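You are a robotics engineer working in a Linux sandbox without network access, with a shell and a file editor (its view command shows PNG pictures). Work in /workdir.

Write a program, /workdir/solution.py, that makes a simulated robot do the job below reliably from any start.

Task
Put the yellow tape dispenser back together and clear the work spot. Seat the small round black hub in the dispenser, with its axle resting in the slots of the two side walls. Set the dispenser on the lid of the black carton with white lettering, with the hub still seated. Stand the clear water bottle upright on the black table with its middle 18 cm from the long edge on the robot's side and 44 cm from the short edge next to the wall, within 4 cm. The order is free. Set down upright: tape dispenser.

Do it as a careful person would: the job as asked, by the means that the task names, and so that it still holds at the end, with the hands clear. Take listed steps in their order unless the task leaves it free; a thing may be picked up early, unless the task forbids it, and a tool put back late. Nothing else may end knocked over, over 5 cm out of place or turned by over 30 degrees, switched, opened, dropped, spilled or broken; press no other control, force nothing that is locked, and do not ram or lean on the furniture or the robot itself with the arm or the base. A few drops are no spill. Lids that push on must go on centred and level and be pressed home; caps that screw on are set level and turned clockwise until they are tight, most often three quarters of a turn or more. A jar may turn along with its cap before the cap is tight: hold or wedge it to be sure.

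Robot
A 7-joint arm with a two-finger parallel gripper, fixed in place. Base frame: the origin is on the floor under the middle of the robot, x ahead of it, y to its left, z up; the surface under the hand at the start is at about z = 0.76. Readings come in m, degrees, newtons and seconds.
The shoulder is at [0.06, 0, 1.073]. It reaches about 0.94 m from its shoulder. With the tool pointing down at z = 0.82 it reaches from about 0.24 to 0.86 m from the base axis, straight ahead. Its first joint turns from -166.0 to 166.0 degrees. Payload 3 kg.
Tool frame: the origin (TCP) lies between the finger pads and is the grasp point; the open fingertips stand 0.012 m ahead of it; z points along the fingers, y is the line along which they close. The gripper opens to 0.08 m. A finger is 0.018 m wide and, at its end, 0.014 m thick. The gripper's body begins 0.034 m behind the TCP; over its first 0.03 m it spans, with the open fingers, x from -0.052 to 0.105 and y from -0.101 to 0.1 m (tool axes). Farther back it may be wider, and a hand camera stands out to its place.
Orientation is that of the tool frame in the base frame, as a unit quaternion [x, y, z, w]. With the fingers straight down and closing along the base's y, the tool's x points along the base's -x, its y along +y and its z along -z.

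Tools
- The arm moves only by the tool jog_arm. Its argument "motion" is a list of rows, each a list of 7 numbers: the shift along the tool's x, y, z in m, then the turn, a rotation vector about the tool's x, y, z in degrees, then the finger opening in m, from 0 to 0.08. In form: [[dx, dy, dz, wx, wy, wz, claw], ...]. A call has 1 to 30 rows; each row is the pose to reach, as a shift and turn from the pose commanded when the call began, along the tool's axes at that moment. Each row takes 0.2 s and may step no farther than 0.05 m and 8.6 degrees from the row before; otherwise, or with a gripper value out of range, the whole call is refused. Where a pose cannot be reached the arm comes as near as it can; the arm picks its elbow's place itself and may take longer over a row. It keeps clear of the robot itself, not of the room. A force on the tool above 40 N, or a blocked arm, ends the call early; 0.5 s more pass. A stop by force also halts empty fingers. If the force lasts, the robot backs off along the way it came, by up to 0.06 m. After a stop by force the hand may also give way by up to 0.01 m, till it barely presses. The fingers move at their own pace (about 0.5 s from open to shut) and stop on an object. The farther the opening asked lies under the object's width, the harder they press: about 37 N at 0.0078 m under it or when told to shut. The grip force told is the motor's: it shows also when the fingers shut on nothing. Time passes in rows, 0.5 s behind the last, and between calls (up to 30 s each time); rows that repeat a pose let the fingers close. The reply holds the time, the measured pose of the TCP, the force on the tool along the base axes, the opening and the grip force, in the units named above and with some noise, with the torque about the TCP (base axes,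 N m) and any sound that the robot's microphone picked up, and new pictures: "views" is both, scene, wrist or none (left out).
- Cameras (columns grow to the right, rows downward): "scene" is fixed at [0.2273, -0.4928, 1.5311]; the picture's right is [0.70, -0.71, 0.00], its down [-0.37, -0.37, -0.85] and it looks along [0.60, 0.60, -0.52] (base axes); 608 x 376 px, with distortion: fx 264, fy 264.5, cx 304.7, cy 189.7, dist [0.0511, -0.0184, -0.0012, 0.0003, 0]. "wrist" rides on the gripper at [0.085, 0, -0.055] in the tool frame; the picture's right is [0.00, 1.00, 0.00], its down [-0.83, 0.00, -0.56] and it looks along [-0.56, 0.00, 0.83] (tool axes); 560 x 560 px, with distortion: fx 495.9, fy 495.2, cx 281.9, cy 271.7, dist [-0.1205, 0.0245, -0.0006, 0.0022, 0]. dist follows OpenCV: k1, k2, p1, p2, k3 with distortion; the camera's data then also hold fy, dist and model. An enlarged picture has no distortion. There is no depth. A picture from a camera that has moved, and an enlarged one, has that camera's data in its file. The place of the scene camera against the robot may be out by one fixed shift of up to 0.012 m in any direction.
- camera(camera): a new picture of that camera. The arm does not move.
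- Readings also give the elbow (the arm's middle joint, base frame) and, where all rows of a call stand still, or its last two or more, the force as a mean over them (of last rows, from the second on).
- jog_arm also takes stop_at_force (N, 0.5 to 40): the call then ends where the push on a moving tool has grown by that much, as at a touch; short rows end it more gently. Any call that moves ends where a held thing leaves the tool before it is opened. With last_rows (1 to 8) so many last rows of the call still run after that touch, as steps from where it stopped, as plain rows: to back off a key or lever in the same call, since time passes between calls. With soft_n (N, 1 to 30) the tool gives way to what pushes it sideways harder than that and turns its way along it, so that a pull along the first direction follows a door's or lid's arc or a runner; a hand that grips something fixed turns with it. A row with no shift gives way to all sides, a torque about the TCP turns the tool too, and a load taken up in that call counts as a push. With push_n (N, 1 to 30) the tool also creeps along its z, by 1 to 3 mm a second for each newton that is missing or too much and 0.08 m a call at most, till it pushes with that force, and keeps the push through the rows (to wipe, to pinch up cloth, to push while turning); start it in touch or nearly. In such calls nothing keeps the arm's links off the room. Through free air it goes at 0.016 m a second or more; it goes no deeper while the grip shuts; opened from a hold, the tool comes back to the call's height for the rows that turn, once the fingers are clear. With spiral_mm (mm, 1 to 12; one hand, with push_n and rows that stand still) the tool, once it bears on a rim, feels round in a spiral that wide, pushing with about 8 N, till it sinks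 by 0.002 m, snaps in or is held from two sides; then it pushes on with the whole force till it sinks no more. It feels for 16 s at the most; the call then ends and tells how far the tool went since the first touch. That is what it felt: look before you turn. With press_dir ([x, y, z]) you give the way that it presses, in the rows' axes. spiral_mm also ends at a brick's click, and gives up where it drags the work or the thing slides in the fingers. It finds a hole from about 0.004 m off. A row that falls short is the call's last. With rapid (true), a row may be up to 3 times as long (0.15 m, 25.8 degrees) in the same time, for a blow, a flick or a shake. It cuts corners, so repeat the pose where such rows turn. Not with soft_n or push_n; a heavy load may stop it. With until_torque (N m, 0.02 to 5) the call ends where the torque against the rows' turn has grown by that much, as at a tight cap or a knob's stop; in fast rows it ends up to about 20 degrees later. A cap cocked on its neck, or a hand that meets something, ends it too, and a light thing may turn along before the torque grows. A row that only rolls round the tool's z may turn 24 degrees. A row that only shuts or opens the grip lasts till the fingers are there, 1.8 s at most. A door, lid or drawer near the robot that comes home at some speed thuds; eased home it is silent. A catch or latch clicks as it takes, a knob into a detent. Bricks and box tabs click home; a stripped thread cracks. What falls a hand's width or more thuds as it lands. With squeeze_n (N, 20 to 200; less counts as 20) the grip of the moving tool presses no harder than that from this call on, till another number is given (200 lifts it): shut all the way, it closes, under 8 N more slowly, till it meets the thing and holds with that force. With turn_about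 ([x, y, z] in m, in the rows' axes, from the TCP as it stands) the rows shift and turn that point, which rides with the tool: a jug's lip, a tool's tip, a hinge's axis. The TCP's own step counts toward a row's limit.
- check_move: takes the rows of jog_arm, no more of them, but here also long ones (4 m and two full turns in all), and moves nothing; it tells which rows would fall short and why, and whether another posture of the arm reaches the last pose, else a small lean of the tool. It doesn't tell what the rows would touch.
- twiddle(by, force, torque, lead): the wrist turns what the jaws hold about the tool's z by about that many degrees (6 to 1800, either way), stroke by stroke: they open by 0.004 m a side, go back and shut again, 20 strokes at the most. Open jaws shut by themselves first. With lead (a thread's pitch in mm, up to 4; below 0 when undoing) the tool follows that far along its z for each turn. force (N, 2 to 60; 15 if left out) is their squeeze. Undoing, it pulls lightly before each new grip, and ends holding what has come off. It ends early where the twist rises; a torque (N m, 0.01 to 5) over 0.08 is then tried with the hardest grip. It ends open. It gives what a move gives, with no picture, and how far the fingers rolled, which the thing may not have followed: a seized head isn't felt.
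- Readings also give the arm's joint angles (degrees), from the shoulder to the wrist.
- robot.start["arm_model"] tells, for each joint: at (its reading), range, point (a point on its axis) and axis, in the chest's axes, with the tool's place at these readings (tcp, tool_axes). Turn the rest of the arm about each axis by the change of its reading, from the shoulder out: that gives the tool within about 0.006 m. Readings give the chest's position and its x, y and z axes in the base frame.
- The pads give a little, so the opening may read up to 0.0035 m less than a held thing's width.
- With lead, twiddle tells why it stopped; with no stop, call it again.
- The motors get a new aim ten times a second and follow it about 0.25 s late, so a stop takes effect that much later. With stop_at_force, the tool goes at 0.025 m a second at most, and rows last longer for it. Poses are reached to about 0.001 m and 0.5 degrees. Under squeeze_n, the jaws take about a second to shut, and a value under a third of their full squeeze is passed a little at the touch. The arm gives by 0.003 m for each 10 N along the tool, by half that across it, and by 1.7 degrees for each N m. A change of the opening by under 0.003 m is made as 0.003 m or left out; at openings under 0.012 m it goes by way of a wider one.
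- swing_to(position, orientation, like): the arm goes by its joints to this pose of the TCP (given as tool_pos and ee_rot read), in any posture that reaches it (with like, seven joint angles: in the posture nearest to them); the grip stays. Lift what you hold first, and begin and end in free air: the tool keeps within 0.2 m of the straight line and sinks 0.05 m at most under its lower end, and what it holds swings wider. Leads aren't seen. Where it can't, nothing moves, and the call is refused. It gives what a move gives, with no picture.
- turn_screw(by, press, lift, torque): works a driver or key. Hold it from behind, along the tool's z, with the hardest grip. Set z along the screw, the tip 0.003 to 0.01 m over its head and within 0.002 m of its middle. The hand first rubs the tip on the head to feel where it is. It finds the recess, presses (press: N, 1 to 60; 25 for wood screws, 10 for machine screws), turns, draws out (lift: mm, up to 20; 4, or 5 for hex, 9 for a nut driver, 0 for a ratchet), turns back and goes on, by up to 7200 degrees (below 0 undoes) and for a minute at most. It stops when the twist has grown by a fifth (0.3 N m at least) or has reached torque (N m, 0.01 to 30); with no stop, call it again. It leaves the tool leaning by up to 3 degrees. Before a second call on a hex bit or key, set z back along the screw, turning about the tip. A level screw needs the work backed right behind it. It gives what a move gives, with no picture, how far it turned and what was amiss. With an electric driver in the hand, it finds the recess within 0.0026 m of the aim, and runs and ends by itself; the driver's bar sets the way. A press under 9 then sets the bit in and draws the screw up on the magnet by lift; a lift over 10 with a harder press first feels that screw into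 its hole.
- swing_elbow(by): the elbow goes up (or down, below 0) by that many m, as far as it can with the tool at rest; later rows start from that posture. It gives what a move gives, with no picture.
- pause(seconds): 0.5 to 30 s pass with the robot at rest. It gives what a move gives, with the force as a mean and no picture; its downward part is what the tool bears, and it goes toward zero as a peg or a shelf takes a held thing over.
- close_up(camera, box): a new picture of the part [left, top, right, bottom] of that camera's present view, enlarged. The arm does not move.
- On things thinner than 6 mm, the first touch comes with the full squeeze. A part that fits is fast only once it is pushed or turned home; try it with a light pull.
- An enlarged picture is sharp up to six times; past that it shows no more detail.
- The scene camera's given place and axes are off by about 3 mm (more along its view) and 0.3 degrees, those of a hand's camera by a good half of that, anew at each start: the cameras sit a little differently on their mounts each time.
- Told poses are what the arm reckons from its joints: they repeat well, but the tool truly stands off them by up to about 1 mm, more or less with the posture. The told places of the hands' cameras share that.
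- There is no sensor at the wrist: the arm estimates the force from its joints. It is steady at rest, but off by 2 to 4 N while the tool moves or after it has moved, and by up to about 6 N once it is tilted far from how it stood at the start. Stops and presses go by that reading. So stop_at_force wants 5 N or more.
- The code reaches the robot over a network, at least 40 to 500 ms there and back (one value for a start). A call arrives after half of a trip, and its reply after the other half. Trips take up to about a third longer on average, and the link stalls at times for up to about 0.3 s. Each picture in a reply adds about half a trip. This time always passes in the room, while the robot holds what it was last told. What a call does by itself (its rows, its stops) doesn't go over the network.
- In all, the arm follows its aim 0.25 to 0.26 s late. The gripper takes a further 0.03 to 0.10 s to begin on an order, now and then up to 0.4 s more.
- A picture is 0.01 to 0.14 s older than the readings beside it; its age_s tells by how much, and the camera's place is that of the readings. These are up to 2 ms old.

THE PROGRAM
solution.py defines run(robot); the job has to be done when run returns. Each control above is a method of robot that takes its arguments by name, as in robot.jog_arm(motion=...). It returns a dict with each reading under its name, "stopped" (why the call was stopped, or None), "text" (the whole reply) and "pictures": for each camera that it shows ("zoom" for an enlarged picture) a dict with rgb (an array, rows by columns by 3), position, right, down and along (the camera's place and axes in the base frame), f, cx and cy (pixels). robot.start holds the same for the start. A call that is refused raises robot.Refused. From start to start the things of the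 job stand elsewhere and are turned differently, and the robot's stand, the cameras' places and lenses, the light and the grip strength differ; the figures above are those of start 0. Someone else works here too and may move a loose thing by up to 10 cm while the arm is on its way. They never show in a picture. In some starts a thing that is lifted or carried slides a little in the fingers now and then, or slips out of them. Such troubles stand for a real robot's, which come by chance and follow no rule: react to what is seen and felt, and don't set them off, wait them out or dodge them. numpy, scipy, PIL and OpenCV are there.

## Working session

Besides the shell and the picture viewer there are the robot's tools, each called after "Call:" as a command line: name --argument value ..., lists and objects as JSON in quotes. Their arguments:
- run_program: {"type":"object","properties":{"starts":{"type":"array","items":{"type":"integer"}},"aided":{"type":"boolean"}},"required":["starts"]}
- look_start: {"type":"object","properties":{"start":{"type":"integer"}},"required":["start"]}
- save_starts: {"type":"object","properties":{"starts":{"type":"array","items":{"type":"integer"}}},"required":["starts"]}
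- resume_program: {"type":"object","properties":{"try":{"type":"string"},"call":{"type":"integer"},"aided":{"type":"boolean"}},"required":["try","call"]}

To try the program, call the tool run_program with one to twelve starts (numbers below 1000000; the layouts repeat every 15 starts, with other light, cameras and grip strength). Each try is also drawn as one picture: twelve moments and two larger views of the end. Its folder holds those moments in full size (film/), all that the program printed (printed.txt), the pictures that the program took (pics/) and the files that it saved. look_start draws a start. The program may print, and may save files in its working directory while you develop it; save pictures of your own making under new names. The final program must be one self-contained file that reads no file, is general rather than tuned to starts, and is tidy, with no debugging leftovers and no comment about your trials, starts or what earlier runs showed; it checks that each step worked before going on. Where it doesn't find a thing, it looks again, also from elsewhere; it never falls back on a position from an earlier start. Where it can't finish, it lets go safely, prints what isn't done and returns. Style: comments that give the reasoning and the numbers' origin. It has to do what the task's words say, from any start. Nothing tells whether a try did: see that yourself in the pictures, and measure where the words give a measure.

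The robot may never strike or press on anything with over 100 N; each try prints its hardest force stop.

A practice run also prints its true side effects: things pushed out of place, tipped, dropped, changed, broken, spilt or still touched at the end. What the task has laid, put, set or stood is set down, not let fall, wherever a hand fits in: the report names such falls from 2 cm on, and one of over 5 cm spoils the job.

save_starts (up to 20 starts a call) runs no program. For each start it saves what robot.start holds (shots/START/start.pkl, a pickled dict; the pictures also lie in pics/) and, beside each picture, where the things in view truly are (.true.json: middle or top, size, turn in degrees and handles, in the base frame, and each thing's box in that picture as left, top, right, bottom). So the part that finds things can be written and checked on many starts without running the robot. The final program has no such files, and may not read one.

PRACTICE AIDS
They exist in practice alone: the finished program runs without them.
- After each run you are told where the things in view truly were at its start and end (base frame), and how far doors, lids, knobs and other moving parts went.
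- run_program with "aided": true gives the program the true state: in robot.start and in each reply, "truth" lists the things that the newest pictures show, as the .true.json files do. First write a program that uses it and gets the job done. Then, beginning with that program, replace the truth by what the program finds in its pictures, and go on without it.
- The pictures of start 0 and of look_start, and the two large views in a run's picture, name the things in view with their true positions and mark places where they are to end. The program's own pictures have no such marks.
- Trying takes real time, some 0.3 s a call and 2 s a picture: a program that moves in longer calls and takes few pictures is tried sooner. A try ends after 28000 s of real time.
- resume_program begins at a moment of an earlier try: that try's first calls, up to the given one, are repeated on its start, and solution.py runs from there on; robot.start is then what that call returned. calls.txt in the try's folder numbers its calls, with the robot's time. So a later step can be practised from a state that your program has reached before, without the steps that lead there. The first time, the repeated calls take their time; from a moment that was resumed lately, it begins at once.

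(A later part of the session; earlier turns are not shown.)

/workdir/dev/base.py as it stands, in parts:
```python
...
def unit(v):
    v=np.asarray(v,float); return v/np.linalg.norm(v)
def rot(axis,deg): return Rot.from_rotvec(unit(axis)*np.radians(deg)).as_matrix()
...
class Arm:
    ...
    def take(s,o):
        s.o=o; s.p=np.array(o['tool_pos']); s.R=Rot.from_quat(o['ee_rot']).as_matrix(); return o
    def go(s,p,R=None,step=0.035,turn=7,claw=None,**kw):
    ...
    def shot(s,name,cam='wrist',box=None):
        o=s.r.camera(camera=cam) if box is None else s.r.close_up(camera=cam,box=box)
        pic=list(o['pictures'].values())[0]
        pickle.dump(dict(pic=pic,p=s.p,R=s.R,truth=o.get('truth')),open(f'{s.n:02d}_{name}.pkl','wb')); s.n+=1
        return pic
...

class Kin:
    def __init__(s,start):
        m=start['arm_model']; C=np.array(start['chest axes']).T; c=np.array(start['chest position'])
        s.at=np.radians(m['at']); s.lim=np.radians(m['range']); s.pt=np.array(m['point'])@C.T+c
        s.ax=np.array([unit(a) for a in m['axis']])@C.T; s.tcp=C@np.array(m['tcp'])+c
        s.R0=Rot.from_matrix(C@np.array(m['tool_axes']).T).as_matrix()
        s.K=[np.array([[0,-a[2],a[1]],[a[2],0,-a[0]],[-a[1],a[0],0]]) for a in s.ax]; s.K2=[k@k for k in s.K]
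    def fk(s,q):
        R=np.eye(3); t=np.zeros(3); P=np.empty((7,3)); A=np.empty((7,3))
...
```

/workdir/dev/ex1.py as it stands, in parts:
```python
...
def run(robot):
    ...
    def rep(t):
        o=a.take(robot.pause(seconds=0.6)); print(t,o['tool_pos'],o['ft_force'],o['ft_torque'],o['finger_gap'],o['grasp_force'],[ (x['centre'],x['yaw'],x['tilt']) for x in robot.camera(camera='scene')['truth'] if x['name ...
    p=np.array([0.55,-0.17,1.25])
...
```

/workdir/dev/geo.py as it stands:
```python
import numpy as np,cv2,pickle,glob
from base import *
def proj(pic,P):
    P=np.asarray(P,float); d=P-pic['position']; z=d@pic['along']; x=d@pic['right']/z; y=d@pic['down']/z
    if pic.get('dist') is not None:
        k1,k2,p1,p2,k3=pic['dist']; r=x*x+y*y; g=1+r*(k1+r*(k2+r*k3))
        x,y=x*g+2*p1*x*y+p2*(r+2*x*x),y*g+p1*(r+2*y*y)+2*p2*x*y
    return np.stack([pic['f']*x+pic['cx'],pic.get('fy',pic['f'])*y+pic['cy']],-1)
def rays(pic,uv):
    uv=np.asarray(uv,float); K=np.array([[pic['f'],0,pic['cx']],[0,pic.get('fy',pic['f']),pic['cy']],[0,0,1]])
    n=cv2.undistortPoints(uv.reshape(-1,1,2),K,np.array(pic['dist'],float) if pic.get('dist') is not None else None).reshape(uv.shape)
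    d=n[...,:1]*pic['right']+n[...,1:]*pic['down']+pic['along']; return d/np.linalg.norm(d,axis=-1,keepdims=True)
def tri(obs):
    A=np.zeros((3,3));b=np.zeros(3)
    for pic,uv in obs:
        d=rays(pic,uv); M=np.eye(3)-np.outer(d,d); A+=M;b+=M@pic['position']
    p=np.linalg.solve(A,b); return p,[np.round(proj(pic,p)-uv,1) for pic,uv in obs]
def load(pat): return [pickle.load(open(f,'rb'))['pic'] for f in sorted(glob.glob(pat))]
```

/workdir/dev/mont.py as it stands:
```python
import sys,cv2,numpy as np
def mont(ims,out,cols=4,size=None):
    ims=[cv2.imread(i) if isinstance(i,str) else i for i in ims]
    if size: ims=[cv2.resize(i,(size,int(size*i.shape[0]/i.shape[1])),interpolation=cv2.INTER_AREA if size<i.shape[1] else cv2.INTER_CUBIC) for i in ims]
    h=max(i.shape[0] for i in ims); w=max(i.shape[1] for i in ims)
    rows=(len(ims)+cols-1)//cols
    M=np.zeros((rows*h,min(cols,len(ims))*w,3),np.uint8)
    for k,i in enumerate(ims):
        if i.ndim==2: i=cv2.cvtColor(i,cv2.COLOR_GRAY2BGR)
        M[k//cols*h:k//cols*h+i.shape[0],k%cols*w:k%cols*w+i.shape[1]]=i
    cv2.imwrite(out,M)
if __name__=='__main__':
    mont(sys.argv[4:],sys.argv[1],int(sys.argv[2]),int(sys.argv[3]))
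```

View /workdir/v/m.png

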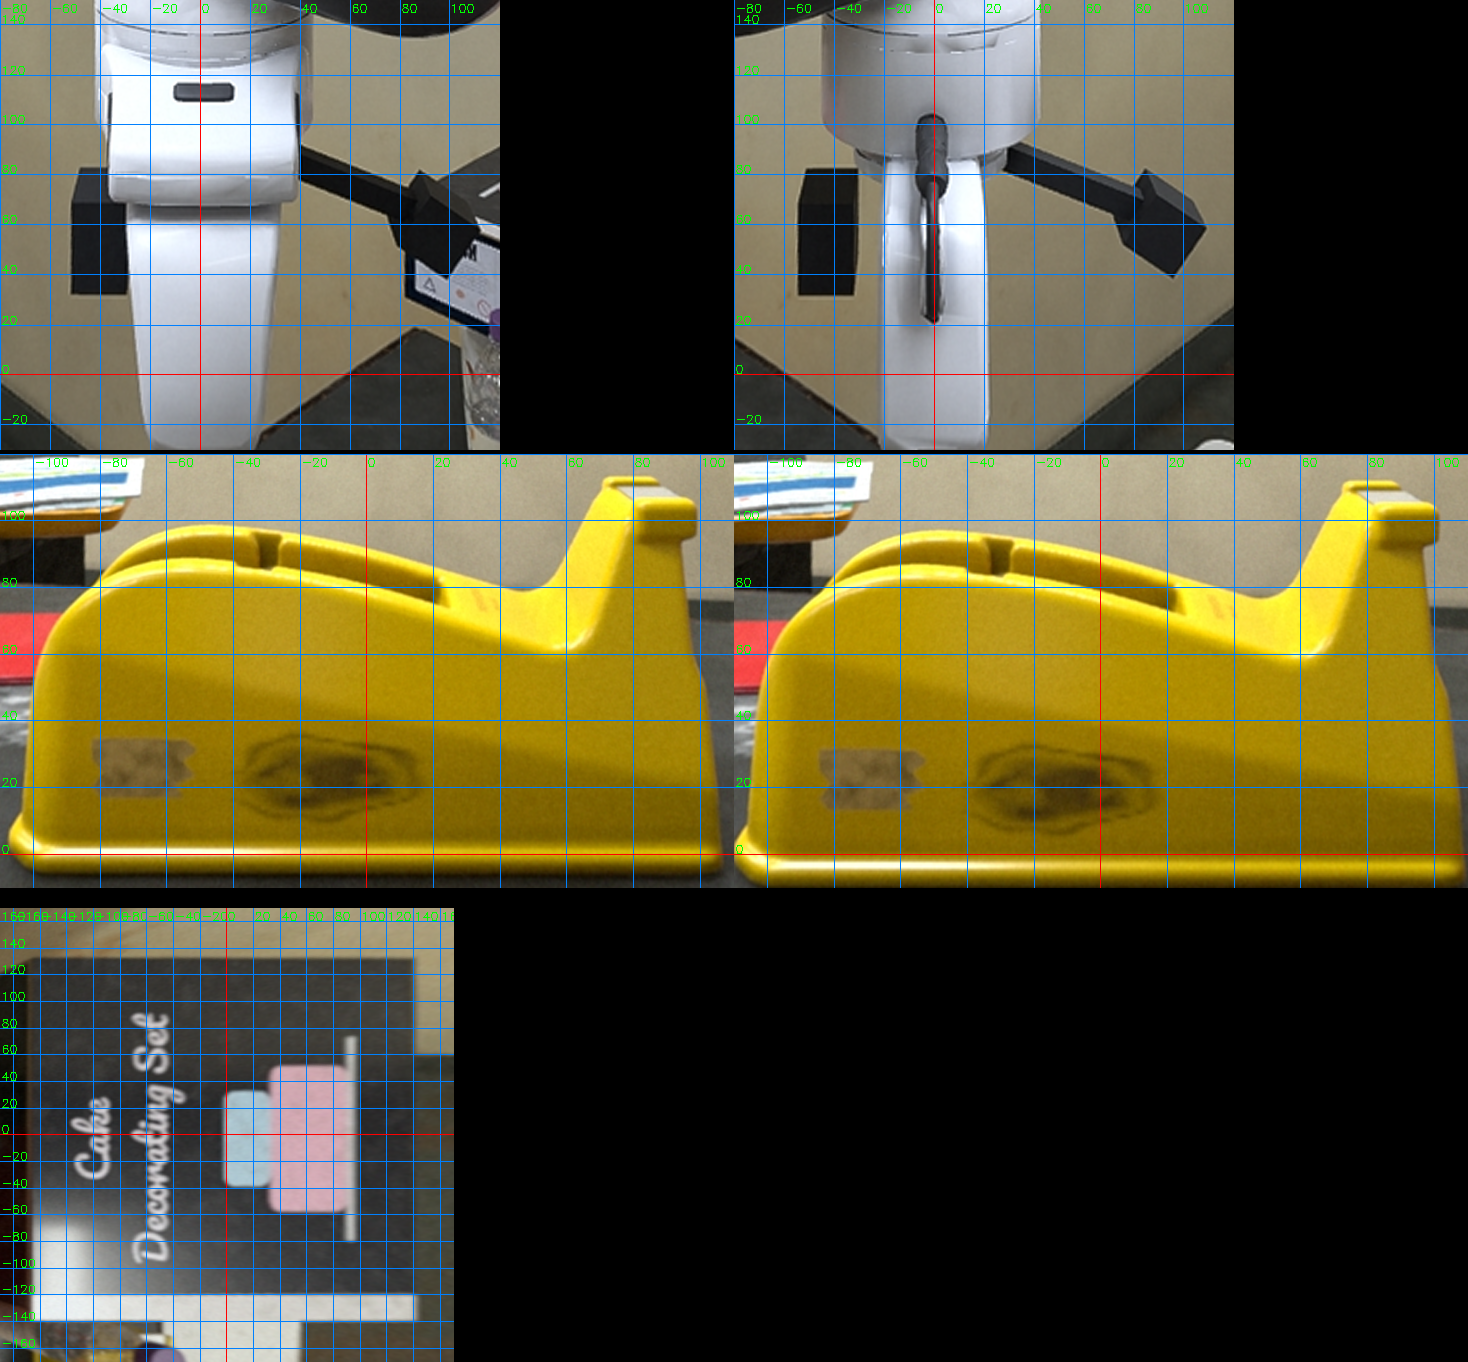

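```bash
cd /workdir; cat > dev/t2.py <<'EOF'
from geo import *
import json
S=np.array([0.06,0,1.073])
def span(p,z):
    w=p-0.2104*z-S; al=w@z; return np.hypot(al,np.sqrt(w@w-al*al)-0.088)
for i in range(15):
    T={t['name']:t for t in json.load(open(f'shots/{i}/pics/000_scene.true.json'))['things']}
    b=np.array(T['water bottle']['centre']); ty=T['tape hub']['yaw']-120; Rt=rot(Z,ty)
    c=b+Rt@np.array([-0.003,0.184,0]); c[2]=1.034
    res=[]
    for lean,rollmax in ((22,0),(25,0),(28,0),(25,6),(28,6)):
        best=(-1,)
        for yaw in range(-60,150,10):
            A=rot(Z,yaw+ty)@X
            ex=0.1035*abs(np.cos(np.radians(yaw)))+0.04*abs(np.sin(np.radians(yaw))); ey=0.1035*abs(np.sin(np.radians(yaw)))+0.04*abs(np.cos(np.radians(yaw)))
            for m in np.arange(0.04,-0.03,-0.002):
                if m<=best[0]: break
                dx=-(0.1425-ex-m); dy=-min(0.136-ey-m,0.045)
                if dx>0 or dy>0: continue
                p=c+Rt@np.array([dx,dy,0])+0.005*A+0.063*Z
                if min(span(p,rot(A,r)@(np.sin(np.radians(lean))*A-np.cos(np.radians(lean))*Z)) for r in (-rollmax,0,rollmax))<0.712: best=(round(m*1000)/1000,yaw,round(dx*1000),round(dy*1000)); break
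        res.append(best)
    d=np.array(T['tape dispenser']['centre']); U=rot(Z,T['tape dispenser']['yaw']-90)@X
    need=None
    for r in range(0,40):
        if min(span(np.r_[d[:2],0.825],rot(U,s*r)@(np.sin(np.radians(l))*U-np.cos(np.radians(l))*Z)) for s in(1,-1) for l in (-28,-20,-10,0,10,20,28))<0.712: need=r;break
    print(i,res,'roll needed at pick',need)
EOF
python3 dev/t2.py
```

```text
0 [(0.038, 0, -1, -45), (0.038, 0, -1, -45), (0.038, 0, -1, -45), (0.038, 0, -1, -45), (0.038, 0, -1, -45)] roll needed at pick 0
1 [(0.038, 0, -1, -45), (0.038, 0, -1, -45), (0.038, 0, -1, -45), (0.038, 0, -1, -45), (0.038, 0, -1, -45)] roll needed at pick 0
2 [(0.038, 0, -1, -45), (0.038, 0, -1, -45), (0.038, 0, -1, -45), (0.038, 0, -1, -45), (0.038, 0, -1, -45)] roll needed at pick 33
3 [(0.038, 0, -1, -45), (0.038, 0, -1, -45), (0.038, 0, -1, -45), (0.038, 0, -1, -45), (0.038, 0, -1, -45)] roll needed at pick 21
4 [(0.014, 90, -88, -19), (0.02, 90, -82, -13), (0.024, 90, -78, -9), (0.03, 90, -72, -3), (0.032, 90, -70, -1)] roll needed at pick 0
5 [(0.02, 90, -82, -13), (0.024, 90, -78, -9), (0.03, 90, -72, -3), (0.032, 90, -70, -1), (0.032, 0, -7, -45)] roll needed at pick 0
6 [(0.038, 0, -1, -45), (0.038, 0, -1, -45), (0.038, 0, -1, -45), (0.038, 0, -1, -45), (0.038, 0, -1, -45)] roll needed at pick 6
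7 [(-0.008, 90, -111, -41), (-0.002, 90, -105, -35), (0.002, 90, -100, -31), (0.008, 90, -94, -25), (0.014, 90, -88, -19)] roll needed at pick 13
8 [(0.038, 0, -1, -45), (0.038, 0, -1, -45), (0.038, 0, -1, -45), (0.038, 0, -1, -45), (0.038, 0, -1, -45)] roll needed at pick 0
9 [(0.038, 0, -1, -45), (0.038, 0, -1, -45), (0.038, 0, -1, -45), (0.038, 0, -1, -45), (0.038, 0, -1, -45)] roll needed at pick 14
10 [(0.038, 0, -1, -45), (0.038, 0, -1, -45), (0.038, 0, -1, -45), (0.038, 0, -1, -45), (0.038, 0, -1, -45)] roll needed at pick 0
11 [(0.02, 90, -82, -13), (0.026, 90, -76, -7), (0.03, 10, -4, -45), (0.032, 90, -70, -1), (0.038, 0, -1, -45)] roll needed at pick 0
12 [(0.014, 90, -88, -19), (0.02, 90, -82, -13), (0.024, 90, -78, -9), (0.03, 90, -72, -3), (0.032, 90, -70, -1)] roll needed at pick 0
13 [(0.02, 90, -82, -13), (0.024, 90, -78, -9), (0.03, 90, -72, -3), (0.032, 90, -70, -1), (0.032, 0, -7, -45)] roll needed at pick 1
14 [(0.02, 90, -82, -13), (0.024, 90, -78, -9), (0.03, 90, -72, -3), (0.032, 90, -70, -1), (0.032, 0, -7, -45)] roll needed at pick 5
```

```bash
cd /workdir
cat > dev/kin.py <<'EOF'
import numpy as np
from scipy.spatial.transform import Rotation as Rot
SH=np.array([0.06,0,1.073])
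LIM=np.array([[-164.0, 164.0], [-99.0, 99.0], [-164.0, 164.0], [6.0, 174.0], [-164.0, 164.0], [-33.0, 179.0], [-209.0, 119.0]])
UPPER=np.array([0.0825,0,0.316]); FORE=np.array([-0.0825,0,0.384]); HAND=np.array([-0.088,0,0.207])
def turns(axis,deg):
    a=np.radians(deg); c,s=np.cos(a),np.sin(a); R=np.zeros(np.shape(a)+(3,3)); i,j=(axis+1)%3,(axis+2)%3
    R[...,axis,axis]=1; R[...,i,i]=R[...,j,j]=c; R[...,j,i]=s; R[...,i,j]=-s; return R
def fk(q):
    q=np.asarray(q,float).T
    R3=turns(2,q[0])@turns(1,q[1])@turns(2,q[2]); E=SH+R3@UPPER; R4=R3@turns(1,q[3]); W=E+R4@FORE
    R6=R4@turns(2,q[4])@turns(1,q[5]); return W+R6@HAND,R6@turns(2,q[6]),E,W
def postures(p,R,span=0.714,margin=4):
    j7=np.arange(LIM[6,0]+margin,LIM[6,1]-margin+.1,1.0); R6=R@turns(2,-j7); w=p-R6@HAND-SH; d=np.linalg.norm(w,axis=1)
    a,b=np.linalg.norm(UPPER),np.linalg.norm(FORE); ok=(d<span)&(d>0.2); j7,R6,w,d=j7[ok],R6[ok],w[ok],d[ok]
    j4=np.degrees(np.arccos((d*d-a*a-b*b)/(2*a*b))+np.arctan2(UPPER[0],UPPER[2])-np.arctan2(FORE[0],FORE[2]))
    v4=turns(1,-j4)@UPPER+FORE; v6=np.einsum('nji,nj->ni',R6,w); s=-v6[:,1]/v4[:,0]; ok=np.abs(s)<1
    j7,R6,j4,v4,v6,s=(x[ok] for x in (j7,R6,j4,v4,v6,s)); out=[]
    for j5 in (np.arcsin(s),np.sign(s)*np.pi-np.arcsin(s)):
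        j6=np.degrees(np.arctan2(v4[:,0]*np.cos(j5),v4[:,2])-np.arctan2(v6[:,0],v6[:,2])); j6=(j6+90)%360-90; j5=np.degrees(j5)
        R3=R6@turns(1,-j6)@turns(2,-j5)@turns(1,-j4)
        for g in (1,-1):
            out.append(np.c_[np.degrees(np.c_[np.arctan2(g*R3[:,1,2],g*R3[:,0,2]),g*np.arccos(np.clip(R3[:,2,2],-1,1)),np.arctan2(g*R3[:,2,1],-g*R3[:,2,0])]),j4,j5,j6,j7])
    q=np.vstack(out); return q[((q>LIM[:,0]+margin-.1)&(q<LIM[:,1]-margin+.1)).all(1)]
def strain(q):
    room=np.minimum(q-LIM[:,0],LIM[:,1]-q)
    return (q[:,2]/60)**2+(q[:,4]/90)**2+(np.clip(20-room,0,None)**2).sum(1)/200+np.clip(15-q[:,5],0,None)/25
def best(p,R,**k):
    q=postures(np.asarray(p,float),R,**k)
    if not len(q): return None,np.inf
    c=strain(q); return q[c.argmin()],c.min()
EOF
cat > dev/t2.py <<'EOF'
from geo import *
from kin import *
import json,time
s=pickle.load(open('shots/0/start.pkl','rb')); print(fk(s['arm_model']['at'])[0],s['tool_pos'])
print(fk([-22.3, 47.4, 1.8, 65.0, 33.2, 78.0, 67.8])[0],'[ 0.7835 -0.1675  0.9668]')
def tool(z,x): z=unit(z); x=unit(x-(x@z)*z); return np.c_[x,np.cross(z,x),z]
for i in (0,4,5,7,11,2):
    T={t['name']:t for t in json.load(open(f'shots/{i}/pics/000_scene.true.json'))['things']}
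    b=np.array(T['water bottle']['centre']); ty=T['tape hub']['yaw']-120; Rt=rot(Z,ty)
    c=b+Rt@np.array([-0.003,0.184,0]); c[2]=1.034
    for lean,rollmax in ((28,0),(28,7),(31,7)):
        res=[]
        for yaw in range(-30,130,10):
            A=rot(Z,yaw+ty)@X
            ex=0.1035*abs(np.cos(np.radians(yaw)))+0.04*abs(np.sin(np.radians(yaw))); ey=0.1035*abs(np.sin(np.radians(yaw)))+0.04*abs(np.cos(np.radians(yaw)))
            got=None
            for m in np.arange(0.04,-0.03,-0.004):
                dx=-(0.1425-ex-m); dy=-min(0.136-ey-m,0.055)
                if dx>0 or dy>0: continue
                p=c+Rt@np.array([dx,dy,0])+0.005*A+0.07*Z
                if min(best(p,rot(A,r)@tool(np.sin(np.radians(lean))*A-np.cos(np.radians(lean))*Z,A))[1] for r in (-rollmax,0,rollmax))<6: got=round(m*1000);break
            res.append(f'{yaw}:{got}')
        print(i,lean,rollmax,' '.join(res))
for i in (0,2,3,7):
    T={t['name']:t for t in json.load(open(f'shots/{i}/pics/000_scene.true.json'))['things']}
    h=np.array(T['tape hub']['centre']); t=rot(Z,T['tape hub']['yaw']-90)@X; n=rot(np.cross(Z,t),13)@Z
    for psi in range(-90,91,30):
        back=rot(n,psi)@rot(np.cross(Z,t),-57)@n; R=tool(-back,n); q,c=best(h+0.006*back,R); print(i,psi,round(np.degrees(np.arccos(back[2]))),None if q is None else q.round(),round(c,1))
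EOF
python3 dev/t2.py
```

```text
[ 0.46600196 -0.16665498  1.33077807] [0.466, -0.1665, 1.3309]
[ 0.78351798 -0.16817098  0.9669618 ] [ 0.7835 -0.1675  0.9668]
0 28 0 -30:0 -20:16 -10:32 0:36 10:32 20:28 30:32 40:36 50:28 60:24 70:24 80:24 90:32 100:24 110:8 120:-12
0 28 7 -30:16 -20:28 -10:32 0:36 10:32 20:28 30:32 40:36 50:28 60:24 70:24 80:24 90:32 100:24 110:24 120:8
0 31 7 -30:20 -20:28 -10:32 0:36 10:32 20:28 30:32 40:36 50:28 60:24 70:24 80:24 90:32 100:24 110:24 120:8
4 28 0 -30:None -20:-24 -10:-4 0:16 10:20 20:20 30:16 40:12 50:12 60:16 70:16 80:12 90:20 100:0 110:-20 120:None
4 28 7 -30:-12 -20:4 -10:20 0:32 10:28 20:24 30:16 40:16 50:16 60:20 70:24 80:20 90:32 100:16 110:-4 120:-24
4 31 7 -30:-8 -20:8 -10:24 0:36 10:32 20:28 30:24 40:20 50:24 60:24 70:24 80:24 90:32 100:20 110:-4 120:-24
5 28 0 -30:None -20:-24 -10:0 0:24 10:28 20:24 30:20 40:20 50:20 60:20 70:20 80:24 90:24 100:8 110:-12 120:None
5 28 7 -30:-12 -20:8 -10:24 0:36 10:32 20:28 30:24 40:20 50:20 60:24 70:24 80:24 90:32 100:20 110:4 120:-16
5 31 7 -30:-8 -20:12 -10:28 0:36 10:32 20:28 30:28 40:24 50:28 60:24 70:24 80:24 90:32 100:24 110:8 120:-12
7 28 0 -30:None -20:None -10:None 0:-28 10:-20 20:-12 30:-8 40:-8 50:-8 60:-8 70:-4 80:-4 90:0 100:-20 110:None 120:None
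7 28 7 -30:None -20:None -10:-24 0:-8 10:-4 20:-4 30:-4 40:-8 50:-8 60:-4 70:0 80:4 90:12 100:-4 110:-24 120:None
7 31 7 -30:None -20:None -10:-16 0:4 10:4 20:8 30:0 40:0 50:0 60:4 70:8 80:8 90:16 100:-4 110:-24 120:None
11 28 0 -30:-20 -20:-4 -10:16 0:32 10:28 20:24 30:24 40:20 50:20 60:20 70:20 80:16 90:28 100:8 110:-16 120:None
11 28 7 -30:0 -20:12 -10:28 0:36 10:32 20:28 30:24 40:24 50:24 60:24 70:24 80:24 90:32 100:20 110:0 120:-20
11 31 7 -30:4 -20:16 -10:32 0:36 10:32 20:28 30:32 40:28 50:28 60:24 70:24 80:24 90:32 100:24 110:4 120:-20
2 28 0 -30:32 -20:28 -10:32 0:36 10:32 20:28 30:32 40:36 50:28 60:24 70:24 80:24 90:32 100:24 110:24 120:24
2 28 7 -30:32 -20:28 -10:32 0:36 10:32 20:28 30:32 40:36 50:28 60:24 70:24 80:24 90:32 100:24 110:24 120:24
2 31 7 -30:32 -20:28 -10:32 0:36 10:32 20:28 30:32 40:36 50:28 60:24 70:24 80:24 90:32 100:24 110:24 120:24
0 -90 58 [ 36.  35. -29. 132. -84.  41. -37.] 1.1
0 -60 51 [  -3.   25.    1.  138. -132.   39.  -31.] 2.1
0 -30 46 [ 74.  67. -63. 141. 155.  44.  73.] 4.7
0 0 44 [-10.  25.  -0. 135. 119.  32.  25.] 1.8
0 30 46 [-32.  30.  14. 130.  70.  42.  41.] 0.7
0 60 51 [-32.  38.  11. 114.  40.  65.  45.] 0.2
0 90 58 [-24.  50.   7.  92.  23.  90.  38.] 0.1
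2 -90 58 [   1.   31.   -7.  131. -105.   48.  -35.] 1.4
2 -60 51 [ -23.   27.    7.  135. -147.   36.  -31.] 2.7
2 -30 46 [ 17.  32. -32. 134. 151.  32.  24.] 3.4
2 0 44 [-30.  28.   7. 131. 101.  32.  30.] 1.3
2 30 46 [-43.  34.  14. 122.  56.  48.  45.] 0.4
2 60 51 [-40.  44.  10. 103.  32.  73.  45.] 0.2
2 90 58 [-31.  56.   5.  79.  18.  98.  35.] 0.0
3 -90 58 [-44.  32.   0. 129. -98.  53. -38.] 1.2
3 -60 51 [ -55.   27.    2.  134. -137.   37.  -32.] 2.3
3 -30 46 [  7.  49. -55. 135. 153.  38.  50.] 4.2
3 0 44 [-67.  28.   7. 131. 111.  30.  28.] 1.5
3 30 46 [-83.  33.  16. 124.  62.  43.  45.] 0.5
3 60 51 [-78.  42.  10. 106.  37.  70.  46.] 0.2
3 90 58 [-71.  55.   6.  82.  21.  95.  38.] 0.1
7 -90 58 [ 29.  37. -18. 122. -77.  48. -44.] 0.8
7 -60 51 [   6.   30.   -3.  129. -121.   37.  -37.] 1.8
7 -30 46 [ -66.   53.   55.  131. -152.   36.  -74.] 4.1
7 0 44 [ -2.  29.  -1. 127. 123.  28.  29.] 1.9
7 30 46 [-27.  34.  17. 123.  72.  38.  46.] 0.7
7 60 51 [-26.  42.  12. 107.  43.  64.  50.] 0.3
7 90 58 [-20.  55.   9.  82.  25.  91.  44.] 0.1
```

```bash
cd /workdir; python3 - <<'EOF'
s=open('dev/base.py').read()
s=s[:s.index('class Kin:')]
s+='''
def tool(z,x):
    z=unit(z); x=unit(x-(x@z)*z); return np.c_[x,np.cross(z,x),z]
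def swing(a,p,R,q=None):
    if q is None: q,c=best(p,R)
    if q is None: print('no ik',p); return False
    try: a.take(a.r.swing_to(position=[float(x) for x in p],orientation=[float(x) for x in Rot.from_matrix(R).as_quat()],like=[float(x) for x in q]))
    except a.r.Refused as e: print('refused',e); return False
    print('swing',q.round(),a.o['joint angles'],a.o['stopped'])
    return True
def err(a,p,R): return np.round((a.p-p)*1000,1),np.round(np.degrees(Rot.from_matrix(a.R@R.T).as_rotvec()),2)
def settle(a,p,R,n=3):
    for i in range(n):
        a.go(p,R); e=err(a,p,R); print('  settle',*e)
        if np.abs(e[0]).max()<0.3 and np.abs(e[1]).max()<0.15: break
def truth(a,name):
    for cam in ('wrist','scene'):
        for x in a.r.camera(camera=cam)['truth']:
            if x['name']==name: return x
def rep(a,t,*names):
    o=a.take(a.r.pause(seconds=0.5)); print(t,o['tool_pos'],'F',o['ft_force'],'T',o['ft_torque'],o['finger_gap'],o['grasp_force'],np.round(o['joint angles']),[(x['centre'],x['yaw'],x['tilt']) if x else None for x in (truth(a,n) for n in names)])
def disp_grip(c,U,u,z,lean,roll=0):
    return c+u*U+z*Z, rot(U,roll)@tool(-np.sin(np.radians(lean))*U-np.cos(np.radians(lean))*Z,-U)
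'''
open('dev/base.py','w').write(s)
EOF
cat > dev/ex1.py <<'EOF'
def run(robot):
    a=Arm(robot); D='tape dispenser'; H='tape hub'
    c=np.array([0.795,-0.095,0.76]); U=rot(Z,81)@X
    g,R=disp_grip(c,U,0.0,0.064,0)
    swing(a,g+[0,0,0.08],R); settle(a,g+[0,0,0.03],R); a.go(g,R,stop_at_force=10); a.go(a.p,claw=0.0)
    a.go(g+[0,0,0.03],step=0.01); rep(a,'lifted',D)
    c=np.array([0.58,-0.27,0.76]); U=rot(Z,160)@X; g,R=disp_grip(c,U,0.0,0.064,0)
    a.go(g+[0,0,0.03],R,step=0.02,turn=5); rep(a,'carried',D); a.go(g+[0,0,0.008],R)
    o=a.go(g-[0,0,0.01],R,step=0.002,stop_at_force=14); print(o['stopped']); rep(a,'down',D); a.go(a.p,claw=0.08); a.go(g+[0,0,0.1],R)
    t=truth(a,D); c=np.r_[t['centre'][:2],0.76]; U=rot(Z,t['yaw']-90)@X; V=np.cross(Z,U); print(t)
    h=np.array([0.565,-0.065,0.781]); t=rot(Z,30)@X; n=rot(np.cross(Z,t),13)@Z
    AL=58
    back=rot(n,25)@rot(np.cross(Z,t),-AL)@n; R=tool(-back,n); g=h+0.006*back
    swing(a,g+0.05*back+[0,0,0.06],R); a.go(g+0.1*back,R); a.shot('pre'); settle(a,g+0.035*back,R); a.shot('pre')
    o=a.go(g,R,step=0.005,stop_at_force=8); print(o['stopped']); settle(a,g,R); rep(a,'at hub',H); a.shot('at'); a.go(a.p,claw=0.0,squeeze_n=25); rep(a,'shut',H); a.shot('held')
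    hh=a.R.T@(h-a.p); nn=a.R.T@n
    a.go(a.p+[0,0,0.12]); rep(a,'lifted',H); a.shot('held')
    seat=c-0.0334*U+0.0725*Z
    W=V if V[1]>0 else -V
    back=np.cos(np.radians(AL))*W+np.sin(np.radians(AL))*Z; R=tool(-back,W)
    g=seat-R@hh
    swing(a,g+[0,0,0.12],R); a.shot('over'); a.go(g+[0,0,0.08],R); a.shot('over'); settle(a,g+[0,0,0.052],R); a.shot('over'); rep(a,'over',H); print('seat',seat)
    for dz in (0.03,0.018,0.01,0.005,0.0):
        o=a.go(g+[0,0,dz],R,step=0.002,stop_at_force=6); print(dz,o['stopped']); rep(a,'in',H,D); a.shot('in')
        if o['stopped']: break
    a.go(a.p,claw=0.08); rep(a,'open',H,D); a.shot('open'); a.go(a.p+0.06*back); a.go(a.p+[0,0,0.08]); a.shot('after'); rep(a,'away',H,D)
EOF
cat dev/base.py dev/kin.py dev/ex1.py > solution.py
```

```text
(no output)
```

Call:
run_program --starts '[0]' --aided true

```text
start 0: the program ran to its end; ended at 80 s after 87 calls; force stops 0; side effects: none; picture: runs/008_start0/film.png
truly, at the start (base frame, m): tape hub middle [0.565, -0.065, 0.781], turned 120.0 degrees; tape dispenser middle [0.795, -0.095, 0.811], turned 171.0 degrees; water bottle middle [0.722, 0.361, 0.878], turned 38.0 degrees; black work table top [0.61, -0.187, 0.76], turned 90.0 degrees
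truly, at the end (base frame, m): tape hub middle [0.611, -0.281, 0.833], turned 160.0 degrees; dispenser hub seat top [0.612, -0.28, 0.796], turned -110.0 degrees; tape dispenser middle [0.581, -0.269, 0.811], turned -110.0 degrees; water bottle middle [0.722, 0.361, 0.878], turned 38.0 degrees; black work table top [0.61, -0.187, 0.76], turned 90.0 degrees; rear old tape scrap middle [0.628, -0.325, 0.79], turned 160.0 degrees; spare flowered rag middle [0.763, -0.471, 0.767], its own corners [[0.777, -0.329, 0.761], [0.705, -0.479, 0.762], [0.742, -0.609, 0.762], [0.795, -0.456, 0.785]], 41% lying open; cake scraper middle [0.897, -0.314, 0.762], turned 90.0 degrees; brown tape roll middle [0.545, -0.57, 0.772], turned 110.0 degrees; large purple rag middle [0.715, -0.59, 0.774], its own corners [[0.751, -0.424, 0.775], [0.621, -0.599, 0.76], [0.701, -0.741, 0.767], [0.787, -0.589, 0.766]], 31% lying open
.3 -1.1  0.5] [ 0.12 -0.05  0.08]
None
  settle [ 0.1 -1.   1. ] [-0.46 -0.18 -0.03]
  settle [-0.2  0.6 -0.2] [ 0.04  0.2  -0.01]
  settle [-0.2  0.7 -0.2] [ 0.04  0.2  -0.01]
at hub [0.5626, -0.0681, 0.7849] F [-5.0, -1.9, 0.6] T [-0.08, -0.53, -0.27] 0.0799 0.0 [-22.  28.   5. 131.  81.  44.  37.] [([0.565, -0.065, 0.781], 120.0, 13)]
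shut [0.5625, -0.0686, 0.7849] F [-4.3, -1.9, 0.5] T [-0.03, -0.43, -0.25] 0.0739 21.6 [-22.  28.   5. 131.  81.  44.  37.] [([0.565, -0.065, 0.781], 120.0, 13)]
lifted [0.5627, -0.0684, 0.9051] F [-5.3, -3.2, -0.8] T [0.04, -0.47, -0.35] 0.0739 22.1 [-21.  10.   3. 137.  70.  48.  53.] [([0.565, -0.065, 0.901], 120.0, 13)]
swing [ 18.  26. -41. 111. -20.  50. 103.] [17.6, 26.0, -40.7, 111.5, -20.6, 50.0, 103.4] None
  settle [ 0.9 -0.   0.2] [-0.06  0.14  0.06]
  settle [-0.3 -0.   0.1] [-0.06  0.14  0.06]
  settle [-0.3 -0.1  0. ] [-0.06  0.14  0.06]
over [0.6118, -0.2788, 0.8896] F [-0.4, 0.3, -2.2] T [-0.16, 0.07, 0.07] 0.0739 21.8 [ 15.  33. -38. 112. -18.  43. 105.] [([0.611, -0.281, 0.885], 160.0, 90)]
seat [ 0.61138573 -0.28142347  0.8325    ]
0.03 None
in [0.6126, -0.2784, 0.8668] F [0.2, 1.9, -1.0] T [-0.03, 0.19, -0.2] 0.0739 20.6 [ 14.  36. -37. 112. -17.  40. 106.] [([0.612, -0.281, 0.862], 160.0, 90), ([0.58, -0.27, 0.811], -110.0, 0)]
0.018 None
in [0.612, -0.2785, 0.8561] F [0.5, 0.8, -1.9] T [0.08, 0.19, -0.08] 0.0739 22.1 [ 14.  37. -37. 112. -17.  39. 107.] [([0.611, -0.281, 0.852], 160.0, 90), ([0.58, -0.27, 0.811], -110.0, 0)]
0.01 None
in [0.6119, -0.2787, 0.8474] F [1.2, 1.2, -0.2] T [-0.03, 0.25, -0.03] 0.0739 21.4 [ 14.  38. -37. 112. -17.  39. 106.] [([0.611, -0.281, 0.843], 160.0, 90), ([0.58, -0.27, 0.811], -110.0, 0)]
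0.005 None
in [0.6123, -0.2786, 0.8426] F [0.9, 1.3, -0.2] T [-0.06, 0.25, 0.04] 0.0739 21.3 [ 13.  39. -36. 112. -16.  38. 106.] [([0.611, -0.281, 0.838], 160.0, 90), ([0.58, -0.27, 0.811], -110.0, 0)]
0.0 None
in [0.6121, -0.2789, 0.8386] F [0.3, -1.2, 2.2] T [-0.03, -0.04, -0.04] 0.0739 21.7 [ 13.  39. -36. 112. -16.  38. 107.] [([0.611, -0.282, 0.834], 160.0, 90), ([0.58, -0.27, 0.811], -110.0, 0)]
open [0.6121, -0.2788, 0.8376] F [0.4, 1.3, 0.6] T [-0.02, 0.11, 0.04] 0.0799 0.0 [ 13.  39. -36. 112. -16.  38. 106.] [([0.611, -0.282, 0.833], 160.0, 90), ([0.58, -0.27, 0.811], -110.0, 0)]
away [0.6231, -0.248, 0.9685] F [-0.7, 1.4, -0.4] T [0.0, 0.0, -0.01] 0.0799 0.1 [ 21.  25. -41. 111. -20.  53. 105.] [([0.611, -0.281, 0.833], 160.0, 90), ([0.581, -0.269, 0.811], -110.0, 0)]
```

```bash
cd /workdir; head -12 runs/008_start0/printed.txt | cut -c1-250; ls runs/008_start0/*.pkl | xargs -n1 basename | tr '\n' ' '; cat > dev/pk.py <<'EOF'
import sys,pickle
from mont import mont
mont([pickle.load(open(f,'rb'))['pic']['rgb'][...,::-1].copy() for f in sys.argv[3:]],'v/m.png',int(sys.argv[1]),int(sys.argv[2]))
EOF
python3 dev/pk.py 4 440 runs/008_start0/{00,01,02,04,05,06,07,08,09,12,13,14}_*.pkl
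```

```text
swing [ -8.  45.   1.  76.  -1.  59. -88.] [-8.5, 45.4, 1.6, 75.3, -1.4, 59.7, -87.7] None
  settle [-0.1 -0.3  0.5] [-0.04 -0.48 -0.08]
  settle [-0.4 -0.1  0.3] [ 0.03  0.32 -0.08]
  settle [ 0.2  0.2 -0.5] [-0.03 -0.32  0.24]
lifted [0.795, -0.0948, 0.8528] F [-1.4, 0.3, -10.3] T [-0.18, -0.07, -0.12] 0.063 37.0 [ -9.  49.   2.  76.  -2.  55. -87.] [([0.795, -0.095, 0.839], 171.0, 0)]
carried [0.5809, -0.27, 0.8546] F [-0.2, 0.0, -10.1] T [-0.06, -0.05, -0.01] 0.063 36.9 [ -41.   26.   14.  120.  -10.   36. -181.] [([0.581, -0.27, 0.841], -110.0, 1)]
stopped in row 9: the force on the tool changed by as much as was asked; the commanded pose now lies on the row's line, as far along as the tool got
down [0.5799, -0.27, 0.8247] F [-2.1, -0.7, -7.2] T [0.06, -0.16, -0.11] 0.063 37.0 [ -40.   29.   13.  119.  -12.   34. -179.] [([0.58, -0.27, 0.811], -110.0, 0)]
{'name': 'tape dispenser', 'centre': [0.58, -0.27, 0.811], 'size': [0.081, 0.207, 0.102], 'yaw': -110.0, 'tilt': 0, 'foot_top_z': [0.76, 0.861]}
swing [-24.  13.   1. 137.  70.  50.  48.] [-24.2, 13.2, 1.4, 136.9, 69.8, 49.8, 47.9] None
  settle [0.3 0.5 0.6] [ 0.17 -0.2  -0.24]
  settle [-0.2 -0.1 -0.7] [-0.21  0.3  -0.25]
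00_pre.pkl 01_pre.pkl 02_at.pkl 03_held.pkl 04_held.pkl 05_over.pkl 06_over.pkl 07_over.pkl 08_in.pkl 09_in.pkl 10_in.pkl 11_in.pkl 12_in.pkl 13_open.pkl 14_after.pkl 
```

View /workdir/v/m.png

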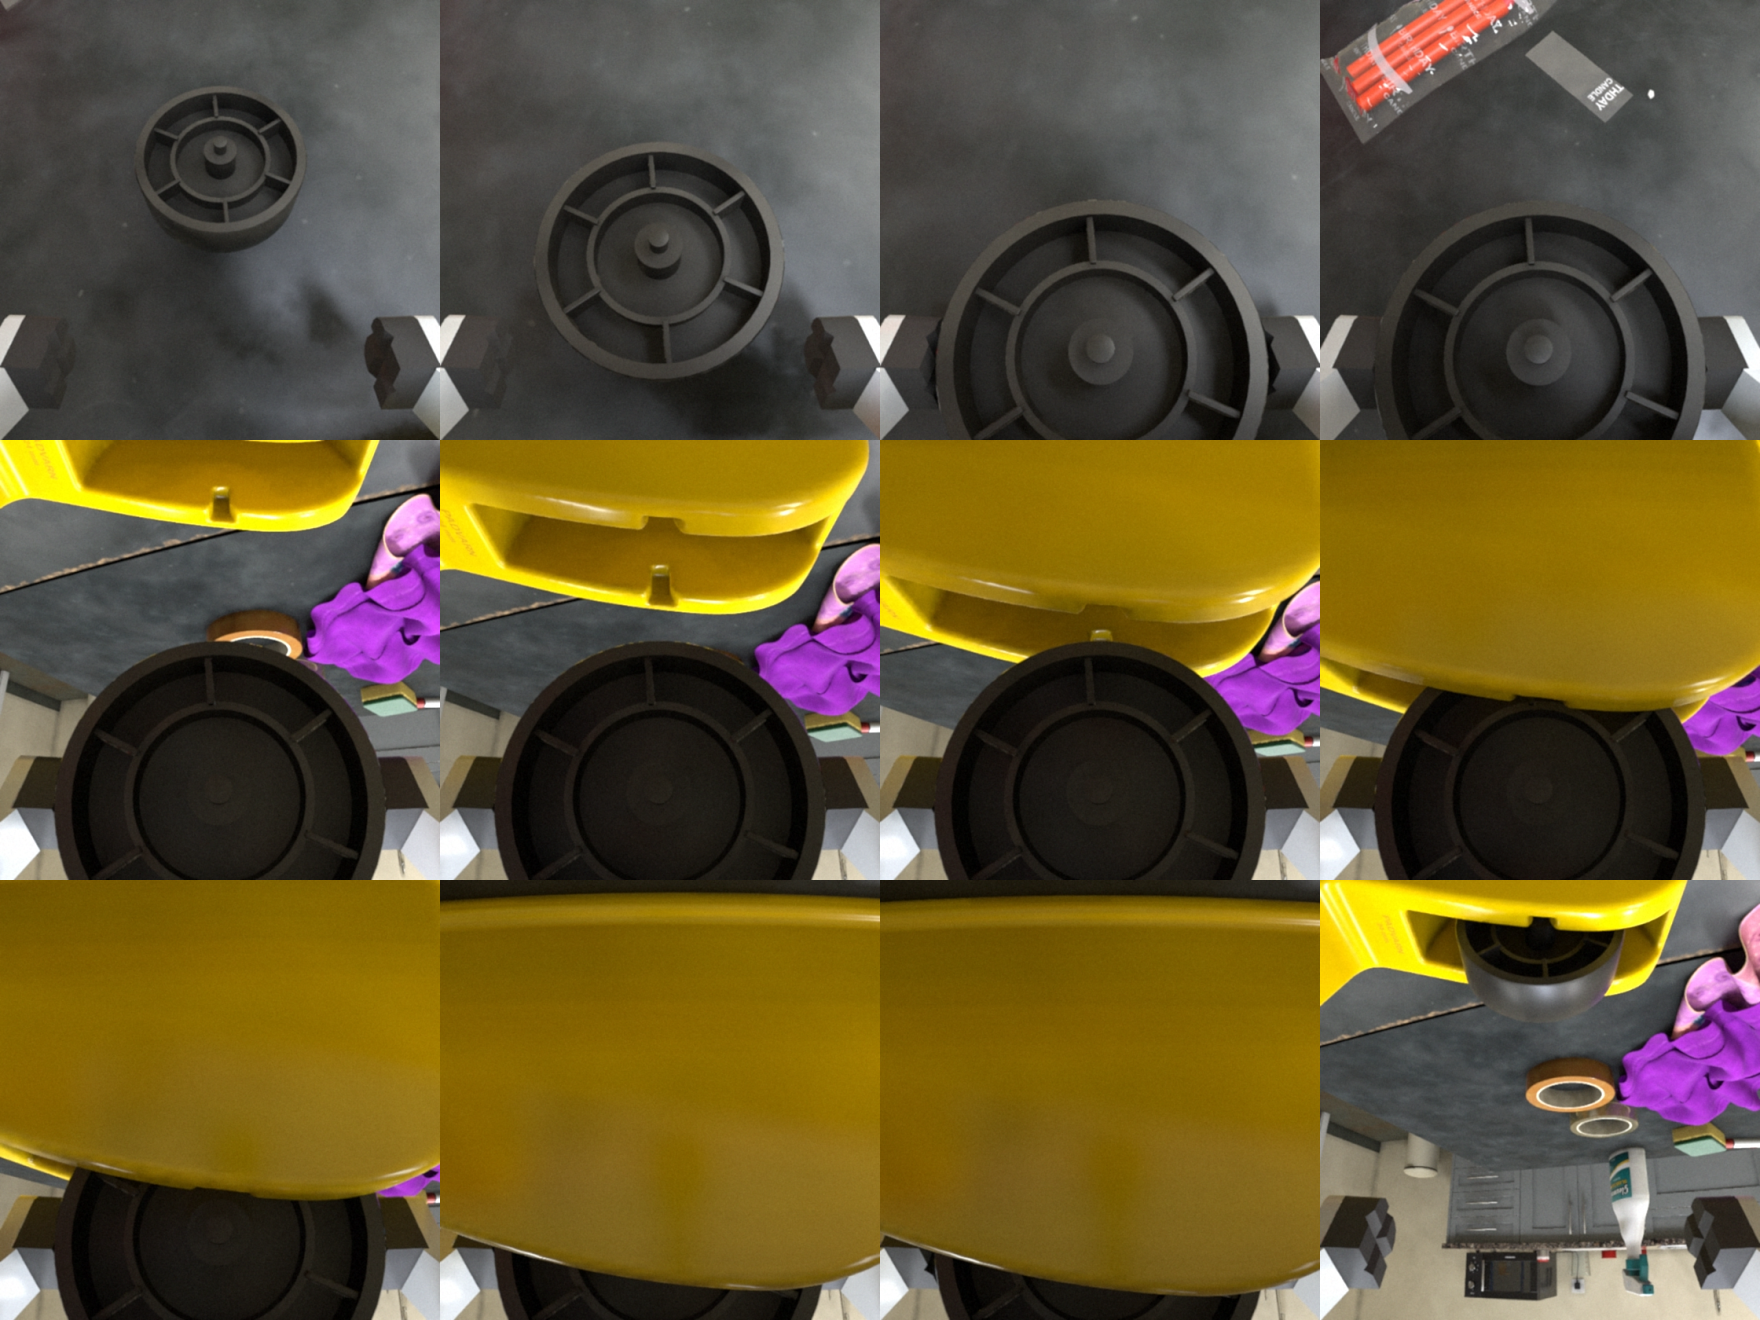

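```bash
cd /workdir; awk '{printf "%s:%s ",$1,$4}' runs/008_start0/calls.txt; cat > dev/ex1.py <<'EOF'
def run(robot):
    a=Arm(robot); D='tape dispenser'; H='tape hub'; a.claw=0.0
    g=np.array([0.6121, -0.2788, 0.8376]); R=a.R.copy(); U=rot(Z,160)@X; V=np.cross(Z,U)
    for du,dv,roll,yaw in ((0,2,0,0),(0,-2,0,0),(2,0,0,0),(-2,0,0,0),(3.5,0,0,0),(-3.5,0,0,0),(0,0,0,2),(0,0,3,0),(0,3.5,0,0),(0,-3.5,0,0),(5,0,0,0),(-5,0,0,0)):
        gg=g+du*1e-3*U+dv*1e-3*V; RR=rot(Z,yaw)@rot(U,roll)@R
        a.go(gg+[0,0,0.055],RR)
        o=a.go(gg,RR,step=0.003,stop_at_force=8); print(du,dv,roll,yaw,'STOP' if o['stopped'] else '',np.round((a.p-gg)*1000,1),o['ft_force']); rep(a,'   in',H,D)
        a.go(a.p+[0,0,0.05])
EOF
cat dev/base.py dev/kin.py dev/ex1.py > solution.py
```

```text
1:swing_to 2:jog_arm 3:jog_arm 4:jog_arm 5:jog_arm 6:jog_arm 7:jog_arm 8:pause 9:camera 10:jog_arm 11:pause 12:camera 13:jog_arm 14:jog_arm 15:pause 16:camera 17:jog_arm 18:jog_arm 19:camera 20:swing_to 21:jog_arm 22:camera 23:jog_arm 24:jog_arm 25:jog_arm 26:camera 27:jog_arm 28:jog_arm 29:jog_arm 30:jog_arm 31:pause 32:camera 33:camera 34:jog_arm 35:pause 36:camera 37:camera 38:jog_arm 39:pause 40:camera 41:camera 42:swing_to 43:camera 44:jog_arm 45:camera 46:jog_arm 47:jog_arm 48:jog_arm 49:camera 50:pause 51:camera 52:jog_arm 53:pause 54:camera 55:camera 56:camera 57:jog_arm 58:pause 59:camera 60:camera 61:camera 62:jog_arm 63:pause 64:camera 65:camera 66:camera 67:jog_arm 68:pause 69:camera 70:camera 71:camera 72:jog_arm 73:pause 74:camera 75:camera 76:camera 77:jog_arm 78:pause 79:camera 80:camera 81:camera 82:jog_arm 83:jog_arm 84:camera 85:pause 86:camera 87:camera 
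```

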